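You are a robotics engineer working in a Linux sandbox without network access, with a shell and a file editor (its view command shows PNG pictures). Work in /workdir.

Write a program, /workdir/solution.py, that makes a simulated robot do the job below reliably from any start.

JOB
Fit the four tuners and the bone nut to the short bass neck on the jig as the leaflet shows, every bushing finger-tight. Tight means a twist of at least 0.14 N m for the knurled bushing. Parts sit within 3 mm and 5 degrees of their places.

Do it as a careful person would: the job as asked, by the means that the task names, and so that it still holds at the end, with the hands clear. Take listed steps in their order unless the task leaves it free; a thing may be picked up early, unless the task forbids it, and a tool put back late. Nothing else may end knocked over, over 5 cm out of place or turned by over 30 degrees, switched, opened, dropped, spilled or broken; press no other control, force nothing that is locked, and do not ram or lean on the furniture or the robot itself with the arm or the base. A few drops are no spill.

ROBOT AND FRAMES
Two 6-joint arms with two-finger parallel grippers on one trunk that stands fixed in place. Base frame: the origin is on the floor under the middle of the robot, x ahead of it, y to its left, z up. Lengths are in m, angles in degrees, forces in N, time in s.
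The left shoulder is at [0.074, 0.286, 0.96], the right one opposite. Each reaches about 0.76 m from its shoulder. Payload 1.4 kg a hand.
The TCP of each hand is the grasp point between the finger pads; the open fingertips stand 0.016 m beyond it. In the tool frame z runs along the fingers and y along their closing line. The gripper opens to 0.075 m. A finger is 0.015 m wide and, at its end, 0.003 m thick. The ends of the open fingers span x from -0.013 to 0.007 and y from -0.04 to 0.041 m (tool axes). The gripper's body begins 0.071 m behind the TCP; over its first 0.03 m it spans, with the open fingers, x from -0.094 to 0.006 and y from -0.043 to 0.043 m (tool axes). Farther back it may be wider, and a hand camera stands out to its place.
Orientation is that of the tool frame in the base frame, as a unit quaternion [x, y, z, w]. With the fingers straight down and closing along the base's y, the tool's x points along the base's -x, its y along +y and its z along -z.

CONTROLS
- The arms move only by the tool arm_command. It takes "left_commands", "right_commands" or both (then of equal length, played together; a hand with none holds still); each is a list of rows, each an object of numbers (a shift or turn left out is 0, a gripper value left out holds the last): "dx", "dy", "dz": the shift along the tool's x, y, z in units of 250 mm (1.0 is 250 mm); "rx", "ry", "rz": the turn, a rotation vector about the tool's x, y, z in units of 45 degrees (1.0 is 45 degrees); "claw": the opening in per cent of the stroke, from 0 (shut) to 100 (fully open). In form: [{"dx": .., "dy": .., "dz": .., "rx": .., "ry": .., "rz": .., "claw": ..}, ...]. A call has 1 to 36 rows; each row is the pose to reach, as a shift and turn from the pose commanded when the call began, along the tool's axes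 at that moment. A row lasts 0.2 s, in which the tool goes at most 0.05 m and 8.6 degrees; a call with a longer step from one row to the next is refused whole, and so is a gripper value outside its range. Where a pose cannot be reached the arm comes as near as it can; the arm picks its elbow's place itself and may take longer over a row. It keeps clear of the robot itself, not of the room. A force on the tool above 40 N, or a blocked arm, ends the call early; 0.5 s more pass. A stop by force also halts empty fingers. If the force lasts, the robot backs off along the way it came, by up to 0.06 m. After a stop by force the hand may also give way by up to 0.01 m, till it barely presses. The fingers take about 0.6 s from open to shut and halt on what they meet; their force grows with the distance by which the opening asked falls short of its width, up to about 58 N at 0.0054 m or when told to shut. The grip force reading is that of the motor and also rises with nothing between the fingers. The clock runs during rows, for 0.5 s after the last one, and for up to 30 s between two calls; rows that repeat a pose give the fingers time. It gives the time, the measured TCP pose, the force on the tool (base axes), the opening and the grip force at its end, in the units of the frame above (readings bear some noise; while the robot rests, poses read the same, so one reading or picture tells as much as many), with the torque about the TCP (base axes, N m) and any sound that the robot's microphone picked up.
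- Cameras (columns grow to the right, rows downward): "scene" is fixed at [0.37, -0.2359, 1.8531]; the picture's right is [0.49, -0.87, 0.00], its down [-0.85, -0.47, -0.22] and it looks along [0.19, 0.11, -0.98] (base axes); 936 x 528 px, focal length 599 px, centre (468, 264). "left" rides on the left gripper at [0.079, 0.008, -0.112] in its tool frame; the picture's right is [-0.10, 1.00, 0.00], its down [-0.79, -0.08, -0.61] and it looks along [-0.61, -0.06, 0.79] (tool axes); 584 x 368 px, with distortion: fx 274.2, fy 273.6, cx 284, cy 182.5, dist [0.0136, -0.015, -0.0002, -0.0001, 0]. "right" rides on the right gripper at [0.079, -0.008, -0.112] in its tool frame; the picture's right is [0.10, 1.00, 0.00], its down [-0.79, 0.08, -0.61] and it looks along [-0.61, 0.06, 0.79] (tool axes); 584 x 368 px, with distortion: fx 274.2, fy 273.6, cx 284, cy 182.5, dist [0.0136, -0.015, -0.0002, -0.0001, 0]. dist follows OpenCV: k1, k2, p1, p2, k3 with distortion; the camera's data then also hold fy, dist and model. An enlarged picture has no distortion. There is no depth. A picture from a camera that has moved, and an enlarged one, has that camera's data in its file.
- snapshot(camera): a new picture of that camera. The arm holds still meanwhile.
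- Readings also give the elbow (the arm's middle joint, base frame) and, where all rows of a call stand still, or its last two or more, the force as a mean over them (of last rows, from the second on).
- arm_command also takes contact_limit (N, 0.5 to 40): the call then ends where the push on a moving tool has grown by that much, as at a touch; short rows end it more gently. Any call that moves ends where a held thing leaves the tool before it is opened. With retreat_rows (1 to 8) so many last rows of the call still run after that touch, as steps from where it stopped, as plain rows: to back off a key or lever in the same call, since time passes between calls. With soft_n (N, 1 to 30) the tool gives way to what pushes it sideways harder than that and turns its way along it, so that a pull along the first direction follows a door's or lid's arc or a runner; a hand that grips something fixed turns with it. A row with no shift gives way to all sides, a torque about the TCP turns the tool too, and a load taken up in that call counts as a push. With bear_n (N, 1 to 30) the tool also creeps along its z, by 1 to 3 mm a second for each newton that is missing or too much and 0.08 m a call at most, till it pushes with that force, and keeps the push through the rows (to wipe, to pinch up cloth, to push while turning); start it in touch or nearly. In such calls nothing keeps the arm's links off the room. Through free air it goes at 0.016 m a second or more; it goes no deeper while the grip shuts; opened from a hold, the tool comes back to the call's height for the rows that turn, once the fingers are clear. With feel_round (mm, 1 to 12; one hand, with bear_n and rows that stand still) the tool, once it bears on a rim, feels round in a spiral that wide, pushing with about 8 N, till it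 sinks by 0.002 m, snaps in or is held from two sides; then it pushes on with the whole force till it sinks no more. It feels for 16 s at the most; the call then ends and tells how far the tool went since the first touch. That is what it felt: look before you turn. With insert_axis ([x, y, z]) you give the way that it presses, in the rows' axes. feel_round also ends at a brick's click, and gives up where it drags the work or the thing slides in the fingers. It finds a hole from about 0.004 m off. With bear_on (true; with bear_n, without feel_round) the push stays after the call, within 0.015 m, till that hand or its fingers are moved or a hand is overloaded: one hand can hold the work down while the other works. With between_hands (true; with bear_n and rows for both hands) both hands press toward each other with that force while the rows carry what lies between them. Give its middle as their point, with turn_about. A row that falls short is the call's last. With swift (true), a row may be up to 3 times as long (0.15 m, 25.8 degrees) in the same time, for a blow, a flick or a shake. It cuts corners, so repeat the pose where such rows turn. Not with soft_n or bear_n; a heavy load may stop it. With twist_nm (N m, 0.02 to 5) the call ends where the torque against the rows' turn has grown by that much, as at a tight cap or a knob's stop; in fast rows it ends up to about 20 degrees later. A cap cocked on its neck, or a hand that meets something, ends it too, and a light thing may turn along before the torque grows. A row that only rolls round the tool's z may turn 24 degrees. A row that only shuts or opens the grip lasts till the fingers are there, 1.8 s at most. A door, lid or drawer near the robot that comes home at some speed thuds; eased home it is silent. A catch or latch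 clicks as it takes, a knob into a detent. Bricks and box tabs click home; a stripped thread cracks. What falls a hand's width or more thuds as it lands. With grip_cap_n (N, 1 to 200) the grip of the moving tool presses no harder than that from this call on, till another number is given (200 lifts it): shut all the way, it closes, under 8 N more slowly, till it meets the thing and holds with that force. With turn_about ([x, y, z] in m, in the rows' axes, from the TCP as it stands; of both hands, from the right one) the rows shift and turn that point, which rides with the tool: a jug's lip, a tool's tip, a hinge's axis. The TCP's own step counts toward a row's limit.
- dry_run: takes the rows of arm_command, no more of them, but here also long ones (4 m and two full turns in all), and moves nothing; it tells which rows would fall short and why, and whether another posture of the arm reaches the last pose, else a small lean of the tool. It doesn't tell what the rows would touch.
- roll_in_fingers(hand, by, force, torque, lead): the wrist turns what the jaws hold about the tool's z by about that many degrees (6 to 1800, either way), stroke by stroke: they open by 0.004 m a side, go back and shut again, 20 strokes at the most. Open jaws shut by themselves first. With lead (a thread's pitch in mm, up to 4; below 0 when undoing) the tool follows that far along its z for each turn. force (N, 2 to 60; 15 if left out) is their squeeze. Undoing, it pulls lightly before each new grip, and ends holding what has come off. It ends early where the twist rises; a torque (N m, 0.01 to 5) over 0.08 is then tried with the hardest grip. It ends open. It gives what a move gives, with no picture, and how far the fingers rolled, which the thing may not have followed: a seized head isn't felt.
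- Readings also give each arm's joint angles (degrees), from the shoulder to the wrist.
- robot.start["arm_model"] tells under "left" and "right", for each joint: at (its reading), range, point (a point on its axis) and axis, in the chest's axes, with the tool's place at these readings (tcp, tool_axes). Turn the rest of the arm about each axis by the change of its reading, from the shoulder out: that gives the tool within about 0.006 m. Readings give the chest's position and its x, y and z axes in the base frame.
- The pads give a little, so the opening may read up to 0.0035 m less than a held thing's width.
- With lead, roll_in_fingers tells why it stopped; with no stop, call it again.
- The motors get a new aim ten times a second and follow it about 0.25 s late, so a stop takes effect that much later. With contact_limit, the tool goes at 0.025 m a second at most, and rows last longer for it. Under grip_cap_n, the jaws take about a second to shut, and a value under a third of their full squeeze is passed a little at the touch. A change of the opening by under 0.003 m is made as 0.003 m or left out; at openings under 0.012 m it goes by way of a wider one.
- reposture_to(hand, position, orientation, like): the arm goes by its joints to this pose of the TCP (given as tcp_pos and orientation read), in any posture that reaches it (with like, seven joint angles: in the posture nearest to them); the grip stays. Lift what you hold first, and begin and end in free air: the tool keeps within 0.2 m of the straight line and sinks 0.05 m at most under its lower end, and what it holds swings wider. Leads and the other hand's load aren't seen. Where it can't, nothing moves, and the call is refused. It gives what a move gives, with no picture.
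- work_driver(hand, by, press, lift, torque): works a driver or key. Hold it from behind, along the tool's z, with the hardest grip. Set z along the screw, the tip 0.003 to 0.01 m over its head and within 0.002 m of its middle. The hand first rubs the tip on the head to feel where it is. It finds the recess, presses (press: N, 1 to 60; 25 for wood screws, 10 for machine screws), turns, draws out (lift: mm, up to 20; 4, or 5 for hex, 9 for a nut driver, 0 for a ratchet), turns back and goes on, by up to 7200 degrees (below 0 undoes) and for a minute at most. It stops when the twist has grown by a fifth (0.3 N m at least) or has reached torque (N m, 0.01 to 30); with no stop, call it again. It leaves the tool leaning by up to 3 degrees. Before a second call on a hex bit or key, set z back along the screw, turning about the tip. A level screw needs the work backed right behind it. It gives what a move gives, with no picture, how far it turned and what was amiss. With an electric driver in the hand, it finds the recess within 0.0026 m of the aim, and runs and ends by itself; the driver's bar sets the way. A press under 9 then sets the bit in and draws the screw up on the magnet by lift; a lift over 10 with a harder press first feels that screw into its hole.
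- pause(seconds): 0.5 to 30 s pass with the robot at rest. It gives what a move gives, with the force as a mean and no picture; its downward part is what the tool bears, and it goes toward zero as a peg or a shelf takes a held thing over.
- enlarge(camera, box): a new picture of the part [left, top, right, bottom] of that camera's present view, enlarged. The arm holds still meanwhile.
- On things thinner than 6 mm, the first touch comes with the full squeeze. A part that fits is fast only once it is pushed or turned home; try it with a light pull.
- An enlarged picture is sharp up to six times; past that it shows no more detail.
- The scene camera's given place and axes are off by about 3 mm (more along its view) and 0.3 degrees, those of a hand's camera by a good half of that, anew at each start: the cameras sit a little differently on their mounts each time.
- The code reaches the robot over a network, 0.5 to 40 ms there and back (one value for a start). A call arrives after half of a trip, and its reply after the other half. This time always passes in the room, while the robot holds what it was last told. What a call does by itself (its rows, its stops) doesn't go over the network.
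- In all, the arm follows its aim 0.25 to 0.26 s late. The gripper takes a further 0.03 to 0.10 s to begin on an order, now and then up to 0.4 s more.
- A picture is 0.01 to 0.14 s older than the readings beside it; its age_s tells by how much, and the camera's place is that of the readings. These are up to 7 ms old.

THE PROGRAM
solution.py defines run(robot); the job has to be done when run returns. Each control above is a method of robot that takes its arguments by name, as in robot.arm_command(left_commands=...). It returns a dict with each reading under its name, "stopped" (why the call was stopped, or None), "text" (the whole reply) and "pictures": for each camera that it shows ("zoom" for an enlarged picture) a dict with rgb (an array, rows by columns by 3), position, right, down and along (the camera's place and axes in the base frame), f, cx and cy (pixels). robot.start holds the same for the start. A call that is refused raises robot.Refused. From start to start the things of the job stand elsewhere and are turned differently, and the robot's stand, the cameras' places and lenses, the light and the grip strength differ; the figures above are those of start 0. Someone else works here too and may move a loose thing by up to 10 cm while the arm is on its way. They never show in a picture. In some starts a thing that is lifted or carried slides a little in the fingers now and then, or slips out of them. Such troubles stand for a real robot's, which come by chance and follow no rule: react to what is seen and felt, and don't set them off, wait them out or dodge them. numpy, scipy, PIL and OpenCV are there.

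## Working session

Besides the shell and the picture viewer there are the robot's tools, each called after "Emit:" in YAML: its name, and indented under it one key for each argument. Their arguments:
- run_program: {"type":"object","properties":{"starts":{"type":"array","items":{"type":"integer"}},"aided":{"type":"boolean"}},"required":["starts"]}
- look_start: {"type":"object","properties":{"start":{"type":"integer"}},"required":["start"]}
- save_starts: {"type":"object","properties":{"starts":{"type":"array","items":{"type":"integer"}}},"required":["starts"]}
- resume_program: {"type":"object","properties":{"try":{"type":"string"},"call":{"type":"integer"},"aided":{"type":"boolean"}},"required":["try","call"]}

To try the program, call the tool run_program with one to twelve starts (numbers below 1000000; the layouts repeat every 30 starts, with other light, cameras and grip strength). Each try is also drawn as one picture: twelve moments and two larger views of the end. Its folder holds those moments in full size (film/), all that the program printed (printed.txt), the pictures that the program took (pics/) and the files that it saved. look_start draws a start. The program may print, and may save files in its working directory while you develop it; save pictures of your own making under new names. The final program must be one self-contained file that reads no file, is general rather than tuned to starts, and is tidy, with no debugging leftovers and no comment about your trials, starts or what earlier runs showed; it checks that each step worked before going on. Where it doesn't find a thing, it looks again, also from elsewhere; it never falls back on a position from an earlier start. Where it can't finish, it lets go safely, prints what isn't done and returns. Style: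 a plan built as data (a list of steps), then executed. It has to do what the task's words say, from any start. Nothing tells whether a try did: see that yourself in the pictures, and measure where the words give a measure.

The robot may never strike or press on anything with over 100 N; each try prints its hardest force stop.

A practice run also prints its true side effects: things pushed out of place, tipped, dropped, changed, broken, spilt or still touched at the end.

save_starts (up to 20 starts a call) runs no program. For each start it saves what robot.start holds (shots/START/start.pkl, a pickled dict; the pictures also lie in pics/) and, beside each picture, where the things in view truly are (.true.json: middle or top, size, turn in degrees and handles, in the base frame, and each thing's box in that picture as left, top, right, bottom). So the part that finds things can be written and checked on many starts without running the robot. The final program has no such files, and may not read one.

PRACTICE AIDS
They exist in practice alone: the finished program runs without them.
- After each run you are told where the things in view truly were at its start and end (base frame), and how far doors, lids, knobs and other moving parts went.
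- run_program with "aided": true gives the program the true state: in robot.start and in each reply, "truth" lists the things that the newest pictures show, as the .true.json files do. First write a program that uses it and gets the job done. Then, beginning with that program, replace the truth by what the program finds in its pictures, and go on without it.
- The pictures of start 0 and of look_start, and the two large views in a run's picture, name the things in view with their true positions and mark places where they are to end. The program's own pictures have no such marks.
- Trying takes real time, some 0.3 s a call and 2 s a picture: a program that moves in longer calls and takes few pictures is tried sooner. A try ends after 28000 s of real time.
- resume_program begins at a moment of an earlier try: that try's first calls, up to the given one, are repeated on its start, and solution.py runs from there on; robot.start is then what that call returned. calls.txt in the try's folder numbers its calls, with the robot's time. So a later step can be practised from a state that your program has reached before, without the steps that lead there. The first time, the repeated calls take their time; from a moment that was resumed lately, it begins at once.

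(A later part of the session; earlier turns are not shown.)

```bash
cd /workdir; cat src/20_vision.py
```

```text
# ---------------------------------------------------------------- laying shapes over pictures

class View:
    """A picture with its camera; the pose's axes are the picture's right, down and along."""

    def __init__(self, picture):
        self.rgb = np.ascontiguousarray(picture["rgb"], np.uint8)
        self.size = np.array(self.rgb.shape[1::-1])
        self.focal = np.array([picture["f"], picture.get("fy", picture["f"])], float)
        self.centre = np.array([picture["cx"], picture["cy"]], float)
        self.bend = np.asarray(picture.get("dist", (0, 0)), float)[:2]
        self.pose = np.eye(4)
        axes = np.stack([picture["right"], picture["down"], picture["along"]], 1)
        self.pose[:3, :3] = Rotation.from_matrix(axes).as_matrix()
        self.pose[:3, 3] = picture["position"]
        self.blurred = {}

    def swell(self, flat):
        r2 = np.minimum((flat ** 2).sum(-1, keepdims=True), 2.0)
        return 1 + r2 * (self.bend[0] + r2 * self.bend[1])

    def depth(self, points):
        return (points - self.pose[:3, 3]) @ self.pose[:3, 2]

    def project(self, points):
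        local = (np.asarray(points, float) - self.pose[:3, 3]) @ self.pose[:3, :3]
        flat = local[..., :2] / np.maximum(local[..., 2:], 1e-3)
        return flat * self.swell(flat) * self.focal + self.centre

    def rays(self, pixels):
        flat = (np.asarray(pixels, float) - self.centre) / self.focal
        flat = flat / self.swell(flat / self.swell(flat))
        return flat @ self.pose[:3, :2].T + self.pose[:3, 2]

    def shows(self, pixels, border=0):
        return ((pixels > border) & (pixels < self.size - border)).all(-1)

    def gain(self):
        """The factors that bring the bench top, which most of the work area shows, to its own colour."""
        level = np.stack(np.meshgrid(np.linspace(0.4, 0.8, 40), np.linspace(-0.5, 0.4, 80), BENCH), -1)
        pixels = self.project(level.reshape(-1, 3))
        seen = self.colours(pixels[None], 2.0)[0, self.shows(pixels)]
        return np.float32(WOOD) / np.median(seen, axis=0).clip(20) if len(seen) else 1.0

    def colours(self, pixels, blur):
        if blur not in self.blurred:
            self.blurred[blur] = cv2.GaussianBlur(self.rgb, (0, 0), blur)
        return cv2.remap(self.blurred[blur], (pixels - 0.5).astype(np.float32), None,
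                         cv2.INTER_LINEAR, borderMode=cv2.BORDER_REPLICATE).astype(np.float32)


def cast(view, things, pixels):
    """What each pixel should show: its depth, the solid's number and its colour (nan: a mirror)."""
    rays = view.rays(pixels)
    depth, owner = np.full(len(rays), 9.0), np.full(len(rays), -1)
    colour = np.tile(np.array(WALL, float), (len(rays), 1))
    number = -1
    for thing in things:
        eye, local = apply(inverse(thing.pose), view.pose[:3, 3]), rays @ thing.pose[:3, :3]
        for solid in thing.solids:
            number += 1
            corners = apply(thing.pose, solid.corners)
            ahead = view.depth(corners) > 0.01
            if not ahead.any():
                continue
            near = np.arange(len(rays))
            if ahead.all():
                outline = view.project(corners)
                near = near[((pixels > outline.min(0) - 2) & (pixels < outline.max(0) + 2)).all(1)]
            if not len(near):
                continue
            slope = local[near] @ solid.planes[:, :3].T + 1e-12
            meets = -(solid.planes[:, :3] @ eye + solid.planes[:, 3]) / slope
            entries = np.where(slope < 0, meets, -9.0)
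            face, entry = entries.argmax(1), entries.max(1)
            hit = (entry < np.where(slope > 0, meets, 9.0).min(1)) & (entry > 0) & (entry < depth[near])
            upward = solid.planes[face[hit], :3] @ thing.pose[2, :3]
            near = near[hit]
            depth[near], owner[near] = entry[hit], number
            shade = (0.65 + 0.35 * upward)[:, None]
            colour[near] = shade * solid.colour if solid.colour else np.nan
    return depth, owner, colour


class Edges:
    """Points on the visible edges of some things, with the change of colour expected at each."""

    def __init__(self, view, things, others, spacing=4.0):
        ends, owners, number = [np.zeros((0, 2, 3))], [np.zeros((0, 2), int)], -1
        for k, thing in enumerate(things):
            eye = apply(inverse(thing.pose), view.pose[:3, 3])
            for solid in thing.solids:
                number += 1
                if len(solid.ends):
                    front = (solid.planes[:, :3] @ eye + solid.planes[:, 3] > 0)[solid.faces].sum(1)
                    seen = (front == 1) | ((front == 2) & solid.sharp)
                    ends.append(apply(thing.pose, solid.ends[seen]))
                    owners.append(np.tile([number, k], (seen.sum(), 1)))
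        ends, owners = np.concatenate(ends), np.concatenate(owners)
        pixels = view.project(ends)
        keep = (view.depth(ends) > 0.02).all(1) & view.shows(pixels.mean(1), -0.3 * view.size[0])
        ends, owners, run = ends[keep], owners[keep], pixels[keep, 1] - pixels[keep, 0]
        lengths = np.linalg.norm(run, axis=1) + 1e-9
        marks = np.arange(spacing / 2, lengths.sum(), max(spacing, lengths.sum() / 2500))
        piece = np.searchsorted(lengths.cumsum(), marks)
        share = (lengths.cumsum()[piece] - marks) / lengths[piece]
        points = ends[piece, 1] + share[:, None] * (ends[piece, 0] - ends[piece, 1])
        normals = (run[piece] / lengths[piece, None])[:, ::-1] * [1, -1]
        pixels = view.project(points)
        sides = np.concatenate([pixels + 1.2 * normals, pixels - 1.2 * normals])
        depth, owner, colour = (np.array(np.split(a, 2)) for a in cast(view, things + others, sides))
        own, mirror = owner == owners[piece, 0], np.isnan(colour[..., 0]).any(0)
        hidden = (~own & (depth < view.depth(points) - 0.004 - 3 * view.depth(points) ** 2
                          / view.focal[0] / np.abs(view.pose[2, 3] - points[:, 2]).clip(0.02))).any(0)
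        contrast = np.nan_to_num(colour[0] - colour[1])
        strength = np.linalg.norm(contrast, axis=1)
        keep = (view.shows(pixels, 4) & own.any(0) & ~hidden
                & np.where(mirror, ~np.isnan(colour[..., 0]).all(0), strength > 25))
        self.view, self.points, self.normals = view, points[keep], normals[keep]
        self.contrast = (contrast / (strength[:, None] + 1e-9))[keep]
        self.mirror, self.thing = mirror[keep], owners[piece, 1][keep]

    def response(self, change):
        """How well changes of colour (edges by trials by 3) match what is expected, 0 to 1."""
        signed = np.einsum("ijk,ik->ij", change, self.contrast)
        value = np.where(self.mirror[:, None], 0.7 * np.linalg.norm(change, axis=2), signed)
        return value.clip(0) / (np.abs(value) + 12)

    def scores(self, moves, blur):
        """The mean match of the edges after each of the moves."""
        scores = []
        for some in np.array_split(moves, len(moves) // 400 + 1):
            points = np.einsum("kab,ib->ika", some[:, :3, :3], self.points) + some[:, :3, 3]
            pixels, step = self.view.project(points), blur * self.normals[:, None]
            change = self.view.colours(pixels + step, blur) - self.view.colours(pixels - step, blur)
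            scores.append((self.response(0.5 * change) * self.view.shows(pixels)).mean(0))
        return np.concatenate(scores)

    def offsets(self, move, reach):
        """How far along its normal each edge is found, and how clearly."""
        steps = np.arange(-reach - 2, reach + 2.01, 0.5)
        pixels = self.view.project(apply(move, self.points))[:, None] + steps[:, None] * self.normals[:, None]
        along = 1.5 * self.normals[:, None, ::-1] * [1, -1]
        profile = sum(self.view.colours(pixels + k * along, 0.7) for k in (-1, 0, 1)) / 3
        match, steps = self.response((profile[:, 3:] - profile[:, :-3]) / 1.5), steps[:-3] + 0.75
        left, middle, right = match[:, :-2], match[:, 1:-1], match[:, 2:]
        peaks = np.where((middle >= left) & (middle > right), middle, 0)
        best = (peaks * np.exp(-0.5 * (steps[1:-1] / reach) ** 2)).argmax(1)
        a, b, c = (m[np.arange(len(best)), best] for m in (left, middle, right))
        found = steps[1:-1][best] + 0.25 * ((a - c) / np.minimum(a - 2 * b + c, -1e-6)).clip(-2, 2)
        return found, (2.5 * peaks[np.arange(len(best)), best] - 0.25).clip(0, 1)

    def jacobian(self, move, pivot):
        points = apply(move, self.points)
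        here = self.view.project(points)
        slope = np.stack([((self.view.project(points + 1e-5 * axis) - here) * self.normals).sum(1)
                          for axis in np.eye(3)], 1) / 1e-5
        return np.hstack([slope, np.cross(points - pivot, slope)])


class Fit:
    """The move that lays some things over pictures of them, and how well it does.

    sigma holds the move to what is likely; information is what the pictures tell about it,
    and quality the share of the expected edges that is seen.
    """

    def __init__(self, views, things, others, pivot, sigma, reaches=(6, 3, 1.5), start=None):
        self.move = np.eye(4) if start is None else start
        self.information, self.quality, self.count = np.zeros((6, 6)), 0.0, 0
        self.shares = np.zeros((2, len(things)))
        prior = np.diag(np.asarray(sigma) ** -2.0) if np.ndim(sigma) == 1 else np.linalg.inv(sigma)
        for reach in reaches:
            moved = [thing.moved(self.move) for thing in things]
            sets = [e for e in (Edges(view, moved, others) for view in views) if len(e.points)]
            if not sets:
                return
            base = inverse(self.move)
            for _ in range(3):
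                since, centre = self.move @ base, apply(self.move, pivot)
                found, clear = map(np.concatenate, zip(*(e.offsets(since, reach) for e in sets)))
                jacobian = np.concatenate([e.jacobian(since, centre) for e in sets])
                so_far, step = gap(self.move @ shift(*pivot), shift(*pivot)), np.zeros(6)
                for width in (reach, 0.6 * reach, 0.4 * reach + 0.2):
                    weight = clear / (1 + ((found - jacobian @ step) / width) ** 2) ** 2
                    self.information = jacobian.T @ (jacobian * weight[:, None]) / (2 + reach) ** 2
                    pull = jacobian.T @ (weight * found) / (2 + reach) ** 2
                    step = np.linalg.solve(self.information + prior, pull - prior @ so_far)
                self.move = motion(step, centre) @ self.move
        seen = clear * np.exp(-0.5 * ((found - jacobian @ step) / 1.2) ** 2)
        owner = np.concatenate([e.thing for e in sets])
        self.shares = np.array([np.bincount(owner, w, len(things)) for w in (seen, None)])
        self.quality, self.count = seen.mean(), len(seen)


def best_fit(views, things, others, pivot, sigma, moves, blur=2.0, tries=3):
    """Tries the moves on the first view and refines the best few that differ."""
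    edges = Edges(views[0], things, others)
    if len(edges.points) < 10:
        return Fit(views, things, others, pivot, sigma)
    edges = Edges(views[0], things, others, 4.0 * max(1, len(edges.points) / 250))
    scores, fits = edges.scores(moves, blur), []
    probes = edges.points[::len(edges.points) // 6 + 1]
    places = views[0].project(np.einsum("kab,ib->kia", moves[:, :3, :3], probes) + moves[:, None, :3, 3])
    for _ in range(tries):
        best = scores.argmax()
        if fits and scores[best] < 0.75 * top:
            break
        top = top if fits else scores[best]
        fits.append(Fit(views, things, others, pivot, sigma, (3 * blur, 2 * blur, 3, 1.5), moves[best]))
        scores[np.linalg.norm(places - places[best], axis=2).mean(1) < 3 * blur] = -1
    most = max(fit.count for fit in fits) + 1
    return max(fits, key=lambda fit: fit.quality * min(1, fit.count / most / 0.7))


def grid(pivot, axes, spans, steps):
    """Moves along and about the given axes: spans and steps hold three shifts and three turns."""
    ranges = [np.arange(-round(span / step), round(span / step) + 1) * step if span else [0.0]
              for span, step in zip(spans, steps)]
    twists = np.stack(np.meshgrid(*ranges), -1).reshape(-1, 2, 3) @ axes.T
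    return motion(twists.reshape(-1, 6), pivot)


def scatter(pivot, sigma, count=600):
    """Moves of a likely size, the first of them none at all."""
    sizes = np.linspace(0, 2, count)[:, None] ** 0.5
    return motion(np.random.default_rng(0).normal(size=(count, 6)) * sigma * sizes, pivot)


def slopes(picture, hue, low, high):
    """Which way a map grows in that hue between two levels, with strong edges counting alike."""
    grey = np.clip((picture @ np.float32(hue) - low) / (high - low), 0.1, 0.9).astype(np.float32)
    slope = np.stack(np.gradient(cv2.GaussianBlur(grey, (0, 0), 1.2)), -1)
    return slope / (np.linalg.norm(slope, axis=2, keepdims=True) + 0.15)


def likely_poses(view, model, top, yaws, region, ground, hue=None, step=0.0015):
    """Where and how turned a thing, lying as the model does on a ground of that colour, best matches the picture."""
    corners = apply(model.pose, np.concatenate([solid.corners for solid in model.solids]))
    radius = int(min(np.linalg.norm(corners[:, :2], axis=1).max(), 0.2) / step) + 4
    size = (np.subtract(region[1], region[0]) / step).astype(int) + 1
    x, y = np.meshgrid(*(region[0][i] + step * np.arange(-radius, size[i] + radius) for i in (0, 1)),
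                       indexing="ij")
    level = np.stack([x, y, np.full_like(x, model.place[2] + top * MM)], -1)
    shown = view.shows(view.project(level), 2) & (view.depth(level) > 0.02)
    eye = View({"rgb": np.zeros((2 * radius + 1,) * 2 + (3,)), "f": 5 / step, "cx": radius, "cy": radius,
                "position": (0, 0, level[0, 0, 2] + 5), "right": (0, 1, 0), "down": (1, 0, 0),
                "along": (0, 0, -1)})
    _, owner, drawn = cast(eye, [model], np.indices(eye.size).T.reshape(-1, 2))
    drawn = np.where(owner[:, None] < 0, ground, np.where(np.isnan(drawn), STEEL, drawn))
    hue = (drawn - ground).mean(0) if hue is None else hue
    drawn = drawn.reshape(eye.rgb.shape).astype(np.float32)
    low, high = np.dot(ground, hue), (drawn @ hue).max()
    field = slopes(view.colours(view.project(level), 0.7) * view.gain(), hue, low, high) * shown[..., None]
    best, best_yaw = np.full(size, -1.0), np.zeros(size)
    for yaw in yaws:
        spin = cv2.getRotationMatrix2D((radius, radius), float(yaw), 1)
        pattern = slopes(cv2.warpAffine(drawn, spin, drawn.shape[:2], borderValue=ground), hue, low, high)
        score = cv2.matchTemplate(field, pattern, cv2.TM_CCORR) / (pattern ** 2).sum()
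        best_yaw[score > best], best = yaw, np.maximum(score, best)
    peaks = np.argwhere((best >= cv2.dilate(best, np.ones((9, 9)))) & (best > 0.25))
    return [(shift(*(region[0] + step * peak)) @ turn("z", best_yaw[tuple(peak)]) @ model.pose,
             best[tuple(peak)]) for peak in peaks[np.argsort(-best[tuple(peaks.T)])]]
```

```bash
cd /workdir; cat src/30_arm.py
```

```text
# ---------------------------------------------------------------- the arms (joints in degrees)

UPPER_ARM, FOREARM, CRANK, WRIST, HAND, TCP_OFFSET = 0.264, 0.2522, 13.76, 0.0739, 0.1664, 0.044
LEAST_BEND, BEND = 10, np.array([0, -0.49, 1, -0.51, 0, 0])
LIMITS = np.array([[-148, -88, CRANK + LEAST_BEND, -88, 2, -118], [173, 118, 175, 88, 178, 118]])
FOLDED = np.array([-120.0, 8, 96, 61, 90, 0])
STIFFNESS = np.array([80.0, 80, 80, 10, 10, 10]) * DEG
BACKLASH = np.array([0.11, 0.06, 0.01, 0.02, 0.09, 0.05])
SCATTER = np.array([0.12, 0.22, 0.4, 0.25, 0.15, 0.14])
MOST_BIAS = np.array([0.15, 0.25, 0, 0.3, 0.15, 0.15])
LEAST_STEP = np.array([0.15, 0.45, 0.5, 0.2, 0.15, 0.15])
JOINT_SETS = [np.flatnonzero(chosen) for chosen in itertools.product((0, 1), repeat=6)][1:]
TRIMS = 14
STROKE = 0.075
PAD = np.array([2.0, 0.0, 10.3]) * MM
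NO_LOAD = (0.0, (0, 0, 0))
DOWN = np.eye(6)[1]

# An arm that rests further than this behind its aim counts as blocked.  Under a heavy load, the
# joints that are to stay are therefore left to their friction.
MOST_LEAD, EASED = np.array([0.06, 9 * DEG]), np.array([0, 0.7, 0.7, 0.7, 0, 0])

# What the filter learns: joint offsets, the shoulder's pose, two link lengths, the give of three
# joints under gravity, a rest that holds only near the present posture, and a shift of the tool.
ERROR_START = np.r_[np.zeros(6), 2 * MM, 0, -3 * MM, 0, -0.7 * DEG, 0, 0, 0, 0.06, 0, 0.24, np.zeros(9)]
ERROR_SPREAD = np.r_[0.6, 0.8, 0.6, 3.2, 1.6, 2.2, spread(6, 2, 0.35, 0.15), MM, MM,
                     0.04, 0.1, 0.2, spread(0.8, 0.8, 0.17, 0.17), 3.5 * MM, 1.5 * MM, 2 * MM]
LOCAL, TOOL_SHIFT = slice(17, 23), slice(23, 26)
UPRIGHT = np.array([0.0, 30, 90, 60, 90, 0])


def shoulder(side):
    return np.array([0.06, -0.3 * side, 0.96])


def chain(side, q, longer=(0.0, 0.0)):
    """The tool's pose, and each joint's axis with a point on it; side is 1 for the right arm."""
    swing = shift(*shoulder(side)) @ turn("z", side * q[0])
    pitches = np.array([q[1], q[1] + q[2] - CRANK, q[1] + q[2] + q[3]]) * DEG
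    lengths = np.array([UPPER_ARM + longer[0], FOREARM + longer[1], WRIST])
    local = np.zeros((6, 3))
    local[2:5, 0], local[2:5, 2] = (lengths * np.sin(pitches)).cumsum(), (lengths * np.cos(pitches)).cumsum()
    local[1:, 0] += 0.02
    local[5] = local[4]
    wrist = swing @ shift(*local[4]) @ turn("y", pitches[2] / DEG) @ turn("x", side * (q[4] - 90))
    axes = np.array([(0, 0, side), *[swing[:3, 1]] * 3, side * wrist[:3, 0], side * wrist[:3, 2]])
    return wrist @ turn("z", side * q[5]) @ shift(TCP_OFFSET, 0, HAND), axes, apply(swing, local)


def joints_for(side, pose):
    """The joint angles for a pose of the tool; the elbow comes out straight where it is too far."""
    wrist = apply(pose, (-TCP_OFFSET, 0, -HAND)) - shoulder(side)
    swing = np.arctan2(wrist[1], wrist[0]) / DEG
    local = turn("z", -swing) @ pose
    across, pitch = np.arcsin(np.clip(-local[1, 2], -1, 1)), np.arctan2(local[0, 2], local[2, 2]) % (2 * np.pi)
    roll = heading(turn("x", -across / DEG) @ turn("y", -pitch / DEG) @ local)
    out, up = np.hypot(*wrist[:2]) - 0.02 - WRIST * np.sin(pitch), wrist[2] - WRIST * np.cos(pitch)
    bend = np.arccos(np.clip((out ** 2 + up ** 2 - UPPER_ARM ** 2 - FOREARM ** 2)
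                             / (2 * UPPER_ARM * FOREARM), -1, 1))
    lift = np.arctan2(out, up) - np.arctan2(FOREARM * np.sin(bend), UPPER_ARM + FOREARM * np.cos(bend))
    return np.array([side * swing, lift / DEG, bend / DEG + CRANK, (pitch - lift - bend) / DEG - CRANK,
                     side * across / DEG + 90, side * roll])


def jacobian(side, q, point=(0, 0, 0)):
    """The shift of a point that rides with the tool, and the tool's turn, for one degree of each joint."""
    tool, axes, points = chain(side, q)
    return np.vstack([np.cross(axes, apply(tool, point) - points).T, axes.T]) * DEG


def damped(slope, miss, damping):
    """The damped least-squares step that makes up for a miss."""
    return slope.T @ np.linalg.solve(slope @ slope.T + damping ** 2 * np.eye(len(miss)), miss)


def gravity(side, q, load=NO_LOAD):
    """The torques on the joints from the arm's own weight, and from a load (kg, place in tool axes)."""
    tool, axes, points = chain(side, q)
    places = np.vstack([points[2:5], apply(tool, [(-0.041, 0, -0.11), load[1]])])
    lever = places[:, None] - points
    torques = 9.81 * (axes[:, 1] * lever[..., 0] - axes[:, 0] * lever[..., 1])
    carried = np.arange(6) <= np.array([[1], [2], [3], [5]])
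    return np.array([1.1, 0.68, 0.22, 1.0]) @ (torques[:4] * carried), load[0] * torques[4]


def room(q):
    """How many degrees the joints keep from their limits."""
    return min((q - LIMITS[0]).min(), (LIMITS[1] - q).min())


class Arm:
    """One arm: where it truly is, and moves that allow for its friction.

    aim holds what the joints were last told; after a halt that is known only roughly, and the arm
    is adrift.  q holds their readings plus the nudge, and is what postures are planned in.
    pose() gives the hand's place among the things, as learned from pictures.
    """

    def __init__(self, robot, name):
        self.robot, self.name, self.side = robot, name, 1 if name == "right" else -1
        self.errors, self.doubt = ERROR_START.copy(), np.diag(ERROR_SPREAD ** 2)
        self.q = self.reading = self.aim = self.mount = self.held = self.grip = self.taken_from = self.held_width = None
        self.play, self.bias, self.bias_doubt = np.zeros(6), np.zeros(6), np.full(6, 0.01)
        self.load, self.adrift, self.offset_slope = NO_LOAD, True, jacobian(self.side, UPRIGHT)[:3]
        self.read(robot.start)
        self.last_seen_at = self.q

    def read(self, reply):
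        rounded = np.delete(reply[self.name + "_joint angles"], 2)
        miss = reply[self.name + "_tcp_pos"] - chain(self.side, rounded)[0][:3, 3]
        self.reading = rounded + damped(jacobian(self.side, rounded)[:3], miss, 0.0035)
        q = self.reading + self.nudge(self.reading)
        if self.q is not None:
            step = q - self.q
            self.play = np.clip(self.play - step * (np.abs(step) > 0.07), -BACKLASH, BACKLASH)
        self.q, self.width = q, reply[self.name + "_grip_width"]
        self.force, self.moment = (np.array(reply[self.name + key]) for key in ("_ft_force", "_moment"))
        if self.held:
            self.held.pose = self.pose() @ self.grip

    # ---- where the hand is

    def nudge(self, reading, errors=None):
        """How far the joints stand from a reading, so that their offsets hardly shift an upright tool.

        It grows as the elbow straightens, and follows the reading by about a degree a row.
        """
        errors = self.errors if errors is None else errors
        twist = np.r_[errors[TOOL_SHIFT] - self.offset_slope @ errors[:6], 0, 0, 0]
        return damped(jacobian(self.side, reading), twist, 0.01 * DEG)

    def lost_bend(self, q):
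        """The square of the least bend that the nudge leaves the elbow; below zero where it straightens it."""
        return 4 * self.nudge(q)[2] * (q[2] - CRANK)

    def reachable(self, q):
        """The posture within the joints' limits; where the elbow would be too straight, the hand falls short."""
        for _ in range(3):
            q = q + max(CRANK + np.sqrt(LEAST_BEND ** 2 + max(self.lost_bend(q), 0)) - q[2], 0) * BEND
        return np.clip(q, *LIMITS)

    def reading_for(self, q):
        reading = q = self.reachable(q)
        for _ in range(3):
            elbow = (q[2] + CRANK + np.sqrt(max((q[2] - CRANK) ** 2 - self.lost_bend(reading), 0))) / 2
            reading = q - self.nudge(reading + (elbow - reading[2]) * BEND)
        return reading

    def pose(self, q=None, errors=None):
        if q is None:
            q = self.q if errors is None else self.reading + self.nudge(self.reading, errors)
        errors = self.errors if errors is None else errors
        bent = q + errors[:6] + self.play
        bent[1:4] += errors[14:17] * sum(gravity(self.side, q, self.load))[1:4]
        tool = motion(errors[6:12], shoulder(self.side)) @ chain(self.side, bent, errors[12:14])[0]
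        return motion(errors[LOCAL], tool[:3, 3]) @ tool

    def solve(self, pose, rounds=3):
        """The posture in which the hand is at that pose."""
        q = joints_for(self.side, pose)
        for _ in range(rounds):
            q = joints_for(self.side, chain(self.side, q)[0] @ inverse(self.pose(q)) @ pose)
        return q

    def eye(self):
        """The camera's pose, how it depends on the errors, and its covariance."""
        fade = np.ones(len(self.errors))
        fade[LOCAL] = np.exp(-np.sqrt(np.sum((self.q - self.last_seen_at) ** 2) + 9) / 50)
        self.last_seen_at = self.q
        self.errors = ERROR_START + fade * (self.errors - ERROR_START)
        self.doubt = self.doubt * np.outer(fade, fade) + np.diag((1 - fade ** 2) * ERROR_SPREAD ** 2)
        eye = self.pose() @ self.mount
        slope = np.stack([gap(self.pose(errors=self.errors + 0.01 * step) @ self.mount, eye) / (0.01 * step.sum())
                          for step in np.diag(ERROR_SPREAD)], 1)
        return eye, slope, slope @ self.doubt @ slope.T

    def learn(self, slope, miss, information):
        """Takes in how far the camera was found from where it was thought to be."""
        noise = slope @ self.doubt @ slope.T + np.diag(spread(0.25, 0.25, 0.05, 0.05) ** 2)
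        gain = self.doubt @ slope.T @ information @ np.linalg.inv(noise @ information + np.eye(6))
        self.errors = self.errors + gain @ miss
        self.doubt = self.doubt - gain @ slope @ self.doubt
        self.q = self.reading + self.nudge(self.reading)
        if self.held:
            self.held.pose = self.pose() @ self.grip

    def hold(self, part, mass, middle=(0, 0, 0)):
        """Notes that the fingers have shut on a part, which has brought it to their middle."""
        self.held, self.grip = part, inverse(self.pose()) @ part.pose
        self.taken_from, self.held_width = part.pose, self.width
        self.grip[1, 3] -= apply(self.grip, middle)[1]
        self.load = (mass, apply(self.grip, middle))
        part.pose = self.pose() @ self.grip

    def holding(self):
        return self.held is not None and abs(self.width - self.held_width) < min(0.5 * self.held_width, 0.005)

    @property
    def laden(self):
        return self.load[0] > 0.2

    # ---- moves

    def lead(self, q, way):
        """How far the joints' aim has to lead so that they come to rest at q, each going that way or not at all."""
        own, load = gravity(self.side, q, self.load)
        torque, way = np.abs(own + load), np.where(way == 0, EASED * self.laden, way)
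        ahead = np.array([0.22, 0.25, 0.6, 0.42, 0.6, 0.5]) + np.array([0, 0.085, 0, 0.42, 0.4, 0]) * torque
        behind = np.array([0.22, 0.0, 0.82, 0.35, 0.6, 0.5]) + np.array([0, 0.148, 0, 0.62, 0.4, 0]) * torque
        return self.bias - load / STIFFNESS + (ahead - behind) / 2 + way * (ahead + behind) / 2

    def aim_for(self, q, way):
        return self.reading_for(q) + self.lead(q, way)

    def rows_between(self, start, end, pace):
        """The tool's poses from one aim to another, close enough for a row each and for the nudge to keep up."""
        count = 1
        while True:
            aims = np.linspace(start, end, count + 1)
            poses = [chain(self.side, aim)[0] for aim in aims]
            gaps = np.array([gap(b, a) for a, b in zip(poses, poses[1:])]).reshape(-1, 2, 3)
            nudges = np.abs(np.diff([[*self.nudge(aim), 100 / (aim[2] - CRANK)] for aim in aims], axis=0))
            excess = max((np.linalg.norm(gaps, axis=2) / (0.049, 8.4 * DEG)).max() / pace,
                         (nudges[:, :6].max(1) + nudges[:, 6]).max() / 1.1)
            if excess < 1:
                return poses[1:]
            count = int(count * excess) + 1

    def send(self, aims, width=None, hold=2, pace=1.0, wait=0, **options):
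        """Goes through the aims, in as many rows as the limits of a row ask for."""
        poses, last = [chain(self.side, self.aim)[0]] * (1 + wait), self.aim
        for aim in aims:
            aim = np.clip(aim, *LIMITS)
            poses, last = poses + self.rows_between(last, aim, pace), aim
        poses += poses[-1:] * hold
        self.aim = last
        for first in range(0, len(poses) - 1, 36):
            rows = []
            for pose in poses[first + 1:first + 37]:
                twist = gap(inverse(poses[first]) @ pose, np.eye(4)) / np.repeat([0.25, 45 * DEG], 3)
                rows.append(dict(zip(("dx", "dy", "dz", "rx", "ry", "rz"), twist.tolist())))
                if width is not None:
                    rows[-1]["claw"] = float(np.clip(100 * width / STROKE, 0, 100))
            reply = self.robot.arm_command(**{self.name + "_commands": rows}, **options)
            self.read(reply)
            if reply["stopped"]:
                self.aim, self.adrift = self.reading, True
                raise Halt(f"the {self.name} arm was stopped: {reply['stopped']}")

    def reposture(self, q):
        """Goes to a posture by the robot's own means, after which its aim is known again."""
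        tool = chain(self.side, q)[0]
        self.read(self.robot.reposture_to(
            hand=self.name, position=tool[:3, 3].tolist(), like=np.insert(q, 2, 0).tolist(),
            orientation=Rotation.from_matrix(tool[:3, :3]).as_quat().tolist()))
        self.aim, self.adrift = np.array(q, float), False

    def find_aim(self):
        """Ends being adrift; the hand has to be in free air."""
        if self.adrift:
            self.reposture(np.clip(self.aim_for(self.q, 0), LIMITS[0] + 1, LIMITS[1] - 1))

    def aims_along(self, path):
        aims = []
        for start, end in zip([self.q] + list(path), path):
            way = np.sign(end - start) * (np.abs(end - start) > 0.12)
            if np.abs(end - start).max() > 12:
                aims.append(self.aim_for(start + (end - start) * 3 / np.abs(end - start).max(), way))
            if way.any():
                pieces = int(abs(end[2] - start[2]) / 25) + 1
                aims += [self.aim_for(q, way) for q in np.linspace(start, end, pieces + 1)[1:]]
        return aims

    def follow(self, path, **options):
        """Goes through the postures of a path."""
        aims = self.aims_along(path)
        self.send(aims + (aims[-1:] + [self.aim_for(path[-1], 0)]) * self.laden, **options)

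    def line(self, target, pace=0.4, **options):
        """Goes straight to a pose."""
        start = self.pose()
        way = gap(target, start)
        count = int(max(np.linalg.norm(way[:3]) / 0.015, np.linalg.norm(way[3:]) / (6 * DEG))) + 1
        self.follow([self.solve(motion(way * share, start[:3, 3]) @ start)
                     for share in np.arange(1, count + 1) / count], pace=pace, **options)

    def lifted(self, q, height, joints=(1, 3)):
        """The posture with the pads that much higher, by the shoulder and the wrist alone."""
        q, goal = np.array(q, float), apply(chain(self.side, q)[0], PAD) + (0, 0, height)
        rows = slice(2 if len(joints) == 1 else 0, 3)
        for _ in range(3):
            miss = goal - apply(chain(self.side, q)[0], PAD)
            q[list(joints)] += np.linalg.lstsq(jacobian(self.side, q, PAD)[rows, joints], miss[rows], rcond=None)[0]
        return q

    def rise(self, height, **options):
        """Goes straight up or down, while the joints that land least exactly stay stuck."""
        count = int(abs(height) / 0.012) + 1
        self.follow([self.lifted(self.q, height * (i + 1) / count) for i in range(count)], **options)

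    def press(self, depth, push=0.0):
        """Lowers the hand by the shoulder alone, which then pushes as if to go further by push."""
        self.send([self.aim_for(self.q, 0)] + [self.aim_for(self.lifted(self.q, -share * (depth + push), (1,)), DOWN)
                                               for share in np.linspace(0, 1, 5)])

    def bear(self, push):
        """After a move down, has the shoulder push as if to go further by that much."""
        self.send([self.aim + self.lifted(self.q, -push, (1,)) - self.q])

    def step(self, change):
        """Turns some joints a little and leaves the others stuck."""
        way, start = np.sign(change), self.q
        goal = start + (self.play + change + way * BACKLASH) * np.abs(way)
        lead = self.lead(goal, way)
        further = way * (way * (self.aim - self.reading - (goal - start + lead)) + 0.18).clip(0)
        expected = self.reading_for(goal) + further
        self.send([expected + lead])
        moved = way * (self.q - start) > 0.1
        gain = moved * self.bias_doubt / (self.bias_doubt + SCATTER ** 2)
        self.bias = (self.bias + gain * (expected - self.reading).clip(-1, 1)).clip(-MOST_BIAS, MOST_BIAS)
        self.bias_doubt = (1 - gain) * self.bias_doubt + 0.02 * SCATTER ** 2

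    def miss(self, target, point, hover=None):
        """How far a point of the hand is from its target, and how the joints change that.

        With hover, the hand should stand that much higher, on the arc along which press() goes.
        """
        miss, slope = gap(target @ shift(*point), self.pose() @ shift(*point)), jacobian(self.side, self.q, point)
        if hover is None:
            return miss, slope
        shear = np.eye(6)
        shear[:, 2] = -slope[:, 1] / slope[2, 1]
        shear[2, 2] = 1
        return shear @ miss + hover * np.eye(6)[2], shear @ slope

    def overreach(self, change):
        """How much a step would leave the laden arm too far behind its aim."""
        if not self.laden:
            return 0.0
        lag = jacobian(self.side, self.q) @ self.lead(self.q, np.sign(change))
        return max((np.linalg.norm(lag.reshape(2, 3), axis=1) / MOST_LEAD).max() - 1, 0) ** 2

    def settle(self, target, tolerance, point=PAD, hover=None, tries=TRIMS):
        """Trims the hand's pose, by the joints that land most exactly and ever less strictly.

        It tells how many steps that took.
        """
        for steps in range(tries):
            miss, slope = self.miss(target, point, hover)
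            miss, slope = miss / tolerance, slope / tolerance[:, None]
            if np.abs(miss).max() < max(1, 0.7 + 0.1 * steps):
                return steps
            options = []
            for joints in JOINT_SETS:
                some, change = slope[:, joints], np.zeros(6)
                change[joints] = damped(some, miss, 0.14)
                change[joints] = np.copysign(np.abs(change).clip(LEAST_STEP, 6), change)[joints]
                rest = np.abs(miss - slope @ change)
                cost = 4 * np.sum((rest - 0.5).clip(0) ** 2) + 0.3 * rest @ rest + 2000 * self.overreach(change)
                options.append((cost + 0.15 * np.sum((some * SCATTER[joints]) ** 2), change))
            self.step(min(options, key=lambda option: option[0])[1])
        return tries

    def fingers(self, width, hold=3, **options):
        self.send([self.aim], width, hold, **options)
```

```bash
cd /workdir; cat src/40_cell.py src/50_grips.py
```

```text
# ---------------------------------------------------------------- the bench and what is on it

WORK_AREA = np.array([(0.28, -0.74), (0.80, 0.66)])
BENCH_EDGE = -0.3

# For each kind: how many there are, the height of its top, the hues in which it stands out,
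# the headings to try, and how well the picture has to match at the least.
SEARCH = {
    "jig": (1, 22, [(-1, 0, 0)], range(-12, 13, 3), 0.25),
    "neck": (1, 24, [(0.8, 0.55, -0.3)], range(-42, 43, 3), 0.3),
    "rest": (1, 6, [(-0.6, -0.6, -0.4)], range(-45, 46, 3), 0.4),
    "tuner": (4, 12, [(-0.55, 0, 1)], range(0, 360, 10), 0.15),
    "nut": (1, NUT_HIGH, [(0, 0.4, 0.9)], range(0, 180, 10), 0.42),
    "bushing": (4, BUSHING_HIGH, [(0.6, 0.3, -0.75), (0.35, 0, -1), (0.7, 0.7, 0)], [0], 0.3),
    "washer": (4, WASHER_THICK, [(-0.6, -0.4, -0.1)], [0], 0.2),
}


def hand_pose(place, yaw, lean):
    """A hand with a level closing line whose fingers lean from straight down toward a heading."""
    return shift(*place) @ turn("z", yaw) @ turn("y", 180 - lean)


class Cell:
    """The robot with its arms, the loose things, and those that have been fitted."""

    def __init__(self, robot):
        self.robot, self.arms = robot, [Arm(robot, "left"), Arm(robot, "right")]
        self.loose, self.fitted, self.missed, self.scene = [], {}, [], None

    @property
    def things(self):
        return self.loose + list(self.fitted.values())

    @property
    def jig(self):
        return self.fitted["jig", 0]

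    def loose_parts(self, kind, goal):
        """The loose parts of a kind, the nearest to the goal first."""
        parts = [part for part in self.loose if part.kind == kind]
        if not parts:
            raise Setback(f"no loose {kind} is to be seen")
        return sorted(parts, key=lambda part: np.linalg.norm(part.place - goal[:3, 3]))

    def relief(self, margin, without=None):
        surroundings = [Thing("surroundings", self.jig.pose)] if self.fitted else []
        return Relief([thing for thing in self.things if thing is not without] + surroundings, margin)

    def on_bench(self, place):
        return not self.fitted or apply(inverse(self.jig.pose), place)[0] > BENCH_EDGE

    def misgiving(self, hand):
        """The cost of a pose of the hand that is like one in which it has missed a part."""
        return sum(3 * np.exp(-np.sum((gap(hand, pose) / spread(25, 4, 20, 20)) ** 2)) for pose in self.missed)

    # ---- from above

    def enlarged(self, left, top, width, height):
        reply = self.robot.enlarge(camera="scene", box=[left, top, left + width, top + height])
        return reply["pictures"]["zoom"]

    def panorama(self):
        """The whole view of the scene camera, three times as sharp."""
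        self.scene = self.scene or View(self.robot.snapshot(camera="scene")["pictures"]["scene"])
        width, height = (self.scene.size // 3).tolist()
        tiles = [[self.enlarged(j * width, i * height, width, height) for j in range(3)] for i in range(3)]
        return View(dict(tiles[0][0], rgb=np.vstack([np.hstack([t["rgb"] for t in row]) for row in tiles])))

    def close_up(self, place):
        size = self.scene.size // 6
        corner = np.clip(self.scene.project(place) - size / 2, 0, self.scene.size - size).astype(int)
        return View(self.enlarged(*corner.tolist(), *size.tolist()))

    def sightings(self, view, model, raised):
        """For each ground, the poses in which a picture may show a thing: on the bench, or on other things."""
        _, top, hues, yaws, _ = SEARCH[model.kind.split()[0]]
        relief = self.relief(0 if raised else 0.005)
        grounds = [(BENCH, WORK_AREA, WOOD, hue) for hue in hues if not raised]
        for thing in self.things * raised:
            for solid in thing.solids:
                if np.ptp(solid.corners[:, :2], axis=0).min() > 0.04 and len(solid.ends):
                    corners = apply(thing.pose, solid.corners)
                    region = corners[:, :2].min(0) - 0.006, corners[:, :2].max(0) + 0.006
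                    grounds.append((corners[:, 2].max(), region, solid.colour))
        for level, *ground in grounds:
            poses = likely_poses(view, model.moved(shift(z=level - BENCH)), top, yaws, *ground)
            poses = [(relief.lay(Thing(model.kind, pose)) if raised else pose, score) for pose, score in poses[:60]
                     if relief.headroom(pose[None, :3, 3]) > -MM and self.on_bench(pose[:3, 3])]
            yield [(pose, score) for pose, score in poses if slant(pose) < 50]

    def examine(self, view, thing):
        """The best fit near a sighting, with its pose; seen at a slant, that may be off by the side that shows."""
        _, top, _, yaws, _ = SEARCH[thing.kind.split()[0]]
        ray, swing = thing.place - view.pose[:3, 3], 0.6 * DEG * (yaws[-1] - yaws[0]) / len(yaws)
        spans = (0.003 + top * MM * min(np.hypot(*ray[:2]) / -ray[2], 2), 0.003, 0, 0, 0, swing)
        moves = grid(thing.place, turn("z", np.arctan2(ray[1], ray[0]) / DEG)[:3, :3], spans, (MM,) * 5 + (swing / 3,))
        fit = best_fit([view], [thing], self.things + [GROUND], thing.place, spread(5, 0, 0, 5 * bool(swing)),
                       moves, 1.5, 2)
        return fit, fit.move @ thing.pose

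    def find(self, view, kind, count, raised=False):
        """The loose things of a kind that a picture shows, apart from those that are known.

        A tuner's case looks alike from four sides, so each of them is tried for its key.
        """
        shape, turns = ("tuner from above", (0, 90, 180, 270)) if kind == "tuner" else (kind, (0,))
        found = []
        for poses in self.sightings(view, Thing(shape, standing(0, 0)), raised):
            for pose, score in poses[:2 * count + 2]:
                fit, pose = max((self.examine(view, Thing(shape, pose @ turn("z", yaw))) for yaw in turns),
                                key=lambda entry: (entry[0].quality - 0.45) * entry[0].count)
                if fit.count > 15 and fit.quality > 0.5 + 0.12 * raised and score * fit.quality > SEARCH[kind][-1]:
                    found.append((score * fit.quality, Thing(kind, pose)))
        chosen = []
        for _, thing in sorted(found, key=lambda entry: -entry[0]):
            if len(chosen) < count and all(np.linalg.norm(thing.place - t.place) > 0.018 for t in chosen):
                chosen.append(thing)
        return chosen

    def seated_washers(self, view):
        """The washers that lie in their seats on the rest's ridge, apart from those that are known."""
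        for rest, i in itertools.product([thing for thing in self.loose if thing.kind == "rest"], range(4)):
            seat = Thing("washer", rest.pose @ shift(0, -SEAT_PITCH * MM * i, RIDGE * MM))
            if all(np.linalg.norm(seat.place - thing.place) > 0.01 for thing in self.loose if thing is not rest):
                fit = Fit([view], [seat], self.things + [GROUND], seat.place, spread(1.5, 0, 0, 0), (2, 1.5))
                if fit.quality > 0.3 and fit.count > 15 and self.lacking("washer"):
                    yield seat.moved(fit.move)

    def lacking(self, kind):
        return max(SEARCH[kind][0] - sum(thing.kind == kind for thing in self.things), 0)

    def take_note(self, view):
        """Adds the things that a picture shows and that are not yet known."""
        for kind in SEARCH:
            if kind == "washer":
                self.loose.extend(self.seated_washers(view))
            for raised in (False, True)[:SEARCH[kind][0]]:
                self.loose += self.find(view, kind, self.lacking(kind), raised) if self.lacking(kind) else []
            if not self.fitted and not self.loose:
                raise Setback("the jig is not to be seen")
            if not self.fitted:
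                self.fitted["jig", 0] = self.loose.pop()

    def survey(self):
        """Finds the things that are not yet known: from above with the arms out of the way, then by the hands."""
        for arm in self.arms:
            self.park(arm)
            arm.doubt = arm.doubt + np.diag(0.2 * ERROR_SPREAD) ** 2
        self.take_note(self.panorama())
        for side, y in ((0, -0.2), (0, 0.0), (0, 0.17), (1, -0.4), (1, -0.6), (1, -0.78)):
            if any(map(self.lacking, SEARCH)):
                with contextlib.suppress(Setback):
                    self.take_turn(self.arms[side])
                    for view in self.look_round(self.arms[side], y, ((0.3, 0.16, 0, 0), (0.45, 0.15, 0, 10))):
                        self.take_note(view)

    # ---- from the hands

    def hand_view(self, arm):
        view = View(self.robot.snapshot(camera=arm.name)["pictures"][arm.name])
        if arm.mount is None:
            tool = chain(arm.side, arm.reading)[0]
            fingers = hand_parts(tool, arm.width)
            moves = grid(tool[:3, 3], view.pose[:3, :3], (0.004, 0.004, 0, 0, 0, 0), (MM,) * 6)
            fit = best_fit([view], fingers, [], view.pose[:3, 3], spread(1.2, 1.2, 0.15, 0.15), moves)
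            arm.mount = inverse(tool) @ inverse(fit.move) @ view.pose
        return view

    def look(self, arm, anchors=None):
        """Learns where a hand is from what its camera shows of the anchors (of all things, if none are named)."""
        view = self.hand_view(arm)
        view.pose, slope, doubt = arm.eye()
        eye, axes = view.pose[:3, 3], view.pose[:3, :3]
        hand = hand_parts(arm.pose(), arm.width) + [arm.held] * bool(arm.held) + [GROUND]
        sight = np.sqrt(np.trace(doubt[3:, 3:]) / 3 + np.trace(doubt[:3, :3]) / 3 / 0.15 ** 2)
        doubt = doubt + np.diag(spread(2, 2, 0.5, 0.5) ** 2)
        for span in (min(4 * sight, 7.2 * DEG), 9.6 * DEG):
            moves = grid(eye, axes, (0, 0, 0, span, span, 0.6 * span), np.array([0, 0, 0, 0.6, 0.6, 1.5]) * DEG)
            fit = best_fit([view], self.things, hand, eye, doubt, moves, 2.5)
            miss = gap(fit.move @ shift(*eye), shift(*eye))
            if fit.quality > 0.38 and miss @ np.linalg.solve(doubt, miss) < 45:
                break
            if fit.count < 150:
                return view
        else:
            raise Setback(f"the {arm.name} camera does not show what it should")
        anchors = anchors or self.things
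        others = [thing.moved(fit.move) for thing in self.things if thing not in anchors]
        fit = Fit([view], anchors, others + hand, eye, spread(10, 10, 3, 3), (3, 1.5), fit.move)
        arm.learn(slope, gap(inverse(fit.move) @ view.pose, view.pose), fit.information)
        view.pose = arm.pose() @ arm.mount
        return view

    def refit(self, arm, views, things, sigma, least=0.3):
        """Corrects the pose of some things that move as one, and tells what share of their edges is seen."""
        others = [t for t in self.things if t not in things] + hand_parts(arm.pose(), arm.width) + [GROUND]
        pivot = apply(arm.pose(), PAD) if arm.held in things else things[0].skin().mean(0)
        fit = best_fit(views, things, others, pivot, sigma, scatter(pivot, sigma))
        if fit.quality > least:
            for thing in things:
                thing.pose = fit.move @ thing.pose
            if arm.held in things:
                arm.grip = inverse(arm.pose()) @ arm.held.pose
        return fit.quality

    # ---- getting about

    @staticmethod
    def waypoints(arm, start, end):
        """Postures that keep a wide swing from bulging out: folded up, or on the straight line."""
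        if min(start[0], end[0]) < FOLDED[0] + 10 < max(start[0], end[0]):
            return [np.r_[max(start[0], end[0]), FOLDED[1:]]]
        if abs(start[0] - end[0]) < 20:
            return []
        middle = arm.pose((start + end) / 2)
        middle[:3, 3] = (arm.pose(start) + arm.pose(end))[:3, 3] / 2
        return [arm.reachable(arm.solve(middle))]

    def travel(self, arm, goal, **options):
        """Takes an arm to a posture, no higher over the things than it must go."""
        relief, points = self.relief(0.012), hand_skin(STROKE)
        if arm.held:
            points = np.vstack([points, apply(inverse(arm.pose()), arm.held.skin())])
        heights = [arm.pose(q)[2, 3] for q in (arm.q, goal)]
        for level in min(heights) + np.arange(0, 0.2, 0.015):
            ends = [arm.reachable(arm.lifted(q, max(level - z, 0))) for q, z in zip((arm.q, goal), heights)]
            path = [ends[0], *self.waypoints(arm, *ends), ends[1]]
            postures = np.concatenate([np.linspace(a, b, 20) for a, b in zip(path, path[1:])])
            if all(relief.headroom(apply(arm.pose(q), points)) > 0.012 for q in postures):
                return arm.follow(path + [goal], **options)
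        raise Setback(f"the {arm.name} arm has no clear way")

    def park(self, arm):
        """Swings an arm back, where it hides nothing from the scene camera."""
        if arm.aim is None:
            arm.reposture(np.r_[-45, FOLDED[1:]])
        if np.abs(arm.q - FOLDED).max() > 5:
            self.travel(arm, FOLDED)

    def look_round(self, arm, y, stops):
        """Yields the hand's views toward y on the jig; a stop tells how far out, how high, how turned and leaning."""
        toward = apply(self.jig.pose, (-0.1, y, 0)) - shoulder(arm.side)
        bearing = np.arctan2(toward[1], toward[0]) / DEG
        for radius, height, yaw, lean in stops:
            place = apply(standing(*shoulder(arm.side)[:2], bearing), (radius, 0, height))
            self.travel(arm, arm.reachable(arm.solve(hand_pose(place, bearing + yaw, lean))), width=STROKE, hold=4)
            yield self.look(arm)

    def take_turn(self, arm):
        """Parks the other arm; an arm that has not worked yet first looks round to learn its errors."""
        self.park(self.arms[arm is self.arms[0]])
        stops = ((0.38, 0.15, 0, 5), (0.46, 0.14, 30, 30), (0.5, 0.13, -25, 40)) * (arm.mount is None)
        return not list(self.look_round(arm, -0.25 - 0.15 * arm.side, stops))
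# ---------------------------------------------------------------- choosing how to take a part

YAW_STEP = 6
YAWS, LEANS = np.arange(0, 360, YAW_STEP), np.arange(0, 66, 4)


def pinch(yaw, lean, corner, back=0.0):
    """The hand's pose in a part's frame, with the pads on its upright axis, or back from it."""
    height = corner + 4 * (np.sin(lean * DEG) + np.cos(lean * DEG))
    return turn("z", yaw) @ hand_pose((-back * MM, 0, height * MM), 0, lean) @ shift(*-PAD)


@dataclasses.dataclass
class Hold:
    """A way to hold a part; lengths are in mm."""
    width: float            # between the pads
    opening: float          # of the fingers on their way to it
    release: float          # of the fingers as they leave it in its place; 0 if it cannot be fitted so
    force: float            # of the grip
    corners: tuple = ()     # heights of the fingers' lowest corner above its base
    tilt: float = 0.0       # how far it may lean when it is fitted
    yaws: tuple = tuple(YAWS)
    backs: tuple = (0.0,)   # how far the pads may stay back from its axis

    @property
    def squares(self):
        """Whether the pads meet flat faces, and so turn the part square to them."""
        return len(self.yaws) < len(YAWS)

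    @property
    def flush(self):
        """Whether the fingers have to come down on what the part lies on."""
        return 0 < self.corners[0] < 1

    @property
    def grips(self):
        return np.array(list(itertools.product(LEANS, self.corners, self.backs)))


HOLDS = {
    "tuner": [Hold(11.8, 34, 30, 40, (20, 25))],
    "washer": [Hold(24.0, 50, 36, 20, (-3.5,), 16), Hold(24.0, 44, 36, 20, (0.6,), 16)],
    "bushing": [Hold(20.3, 40, 34, 20, (2.0,), 12)],
    "nut": [Hold(4.8, 24, 18, 30, (5.7, 7.0), 12, (0, 180)), Hold(38.0, 52, 0, 20, (1.2,), 0, (90, 270), (0, 4, 5))],
}
MASS = {"tuner": 0.06, "neck": 0.42}
PERIOD = {"tuner": 360, "nut": 180}


def strain(arm, hand):
    """The cost of a pose of the hand that takes the joints near their limits."""
    if room(joints_for(arm.side, hand)) < -14:
        return np.inf
    q = arm.solve(hand, 1)
    if room(q) > 1:
        q[2] = CRANK + np.sqrt(max((q[2] - CRANK) ** 2 - max(arm.lost_bend(q), 0), 0))
    margins = np.minimum(q - LIMITS[0], LIMITS[1] - q)
    return np.sum((1 - margins / np.array([15, 15, 20, 15, 20, 15])).clip(0) ** 2 * 4) if room(q) > 1 else np.inf


@dataclasses.dataclass
class Leg:
    """One carry: the grip in the part's frame, where the part goes, and how much it then leans."""
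    cost: float
    arm: Arm = None
    hold: Hold = None
    grip: np.ndarray = None
    goal: np.ndarray = None
    tilt: float = 0.0
    last: bool = True


class Planner:
    """Finds a grip with which an arm can take a part and fit it, or else a place to set it down first."""

    def __init__(self, cell, part):
        self.cell, self.part = cell, part
        self.reliefs = [cell.relief(margin, part) for margin in (0.002, 0.006, 0.012)]
        self.alike = range(0, len(YAWS), PERIOD.get(part.kind, YAW_STEP) // YAW_STEP)

    def costs(self, arm, pose, hold, opening):
        """The cost of each heading and grip of the hand for the part at that pose."""
        costs = np.full((len(YAWS), len(hold.grips)), np.inf)
        if np.linalg.norm((pose[:3, 3] - shoulder(arm.side))[:2]) > 0.77:
            return costs
        opened, closed = hand_skin(opening * MM), hand_skin(hold.width * MM)
        for yaw, (j, (lean, corner, back)) in itertools.product(hold.yaws, enumerate(hold.grips)):
            hand = pose @ pinch(yaw, lean, corner, back)
            cost = strain(arm, hand)
            if cost < np.inf:
                points = apply(hand, opened)
                tight = [relief.headroom(points) < 0.5 * MM for relief in self.reliefs]
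                blocked = tight[0] or self.reliefs[0].headroom(apply(hand, closed)) < 0.5 * MM
                cost += np.inf if blocked else 1.5 * tight[1] + 0.4 * tight[2] + self.cell.misgiving(hand)
                costs[yaw // YAW_STEP, j] = cost + 0.01 * lean + 0.1 * (corner - hold.corners[0] + back)
        return costs

    @staticmethod
    def pair(start, end, hold, tilt):
        """For each turn of the part between two tables: the least cost, and the entries that give it."""
        lean, corner, back = np.abs(hold.grips[:, None] - hold.grips).T
        change = np.where((lean <= tilt) & (corner + back == 0), 1.5 * lean / max(tilt, 1), np.inf)
        best = []
        for turned in range(len(YAWS)):
            total = start[:, :, None] + change + np.roll(end, -turned, 0)[:, None]
            best.append((total.min(), *np.unravel_index(total.argmin(), total.shape)))
        return best

    def spots(self, *arms):
        """Free places on the bench, the likeliest for a handover between those arms first."""
        jig = self.cell.jig.place
        x, y = np.meshgrid(np.arange(-0.265, -0.07, 0.01) + jig[0], np.arange(-0.4, jig[1] + 0.13, 0.01))
        places = np.stack([x.ravel(), y.ravel(), np.full(x.size, BENCH)], 1)
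        relief = self.reliefs[0]
        free = MM * cv2.distanceTransform(np.uint8(relief.heights == 0), cv2.DIST_L2, 3)[tuple(relief.cells(places).T)]
        rank = 0.1 * np.linalg.norm(places - self.part.place, axis=1) - free.clip(0, 0.045) + 9 * (free < 0.022)
        for arm in arms:
            rank += (np.linalg.norm((places - shoulder(arm.side))[:, :2], axis=1) - 0.48).clip(0)
        for _ in range(8):
            place = places[rank.argmin()]
            rank[np.linalg.norm(places - place, axis=1) < 0.05] = 99
            yield standing(*place[:2])

    def direct(self, goal, hold, takes):
        """The best carry straight to the goal."""
        best = Leg(np.inf)
        for arm, take in zip(self.cell.arms, takes):
            pairs = self.pair(take, self.costs(arm, goal, hold, hold.release), hold, hold.tilt)
            for turned in self.alike:
                cost, i, j, k = pairs[turned]
                if cost < best.cost:
                    best = Leg(cost, arm, hold, pinch(YAWS[i], *hold.grips[j]), goal @ turn("z", YAWS[turned]),
                               hold.grips[k, 0] - hold.grips[j, 0])
        return best

    def staged(self, goal, hold, takes, best):
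        """A carry to a place on the bench from which the part can be fitted, if that beats the best so far."""
        arms, then = self.cell.arms, [other for other in HOLDS[self.part.kind] if other.release][-1]
        fits = [self.costs(arm, goal, then, then.release) for arm in arms]
        first, second = (int(np.argmin([table.min() for table in tables])) for tables in (takes, fits))
        least = takes[first].min() + fits[second].min() + 3.0
        for spot in self.spots(arms[first], arms[second]):
            if best.cost <= least + 1.2:
                break
            down = self.costs(arms[first], spot, hold, hold.opening)
            up = self.costs(arms[second], spot, then, then.opening)
            back = np.array(self.pair(fits[second], up, then, then.tilt))[:, 0]
            for turned, (cost, i, j, _) in enumerate(self.pair(takes[first], down, hold, 0)):
                cost += np.roll(back, -turned)[self.alike].min() + 3.0
                pose = spot @ turn("z", YAWS[turned])
                if cost < best.cost and self.reliefs[1].headroom(Thing(self.part.kind, pose).skin()) > -MM:
                    best = Leg(cost, arms[first], hold, pinch(YAWS[i], *hold.grips[j]), pose, 0, False)
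        return best

    def leg(self, goal):
        """The next carry that brings the part toward its goal; its cost is infinite if there is none."""
        for hold in HOLDS[self.part.kind]:
            takes = [self.costs(arm, self.part.pose, hold, hold.opening) for arm in self.cell.arms]
            best = self.direct(goal, hold, takes) if hold.release else Leg(np.inf)
            if best.cost > 4.2:
                best = self.staged(goal, hold, takes, best)
            if best.cost < np.inf:
                break
        return best
```

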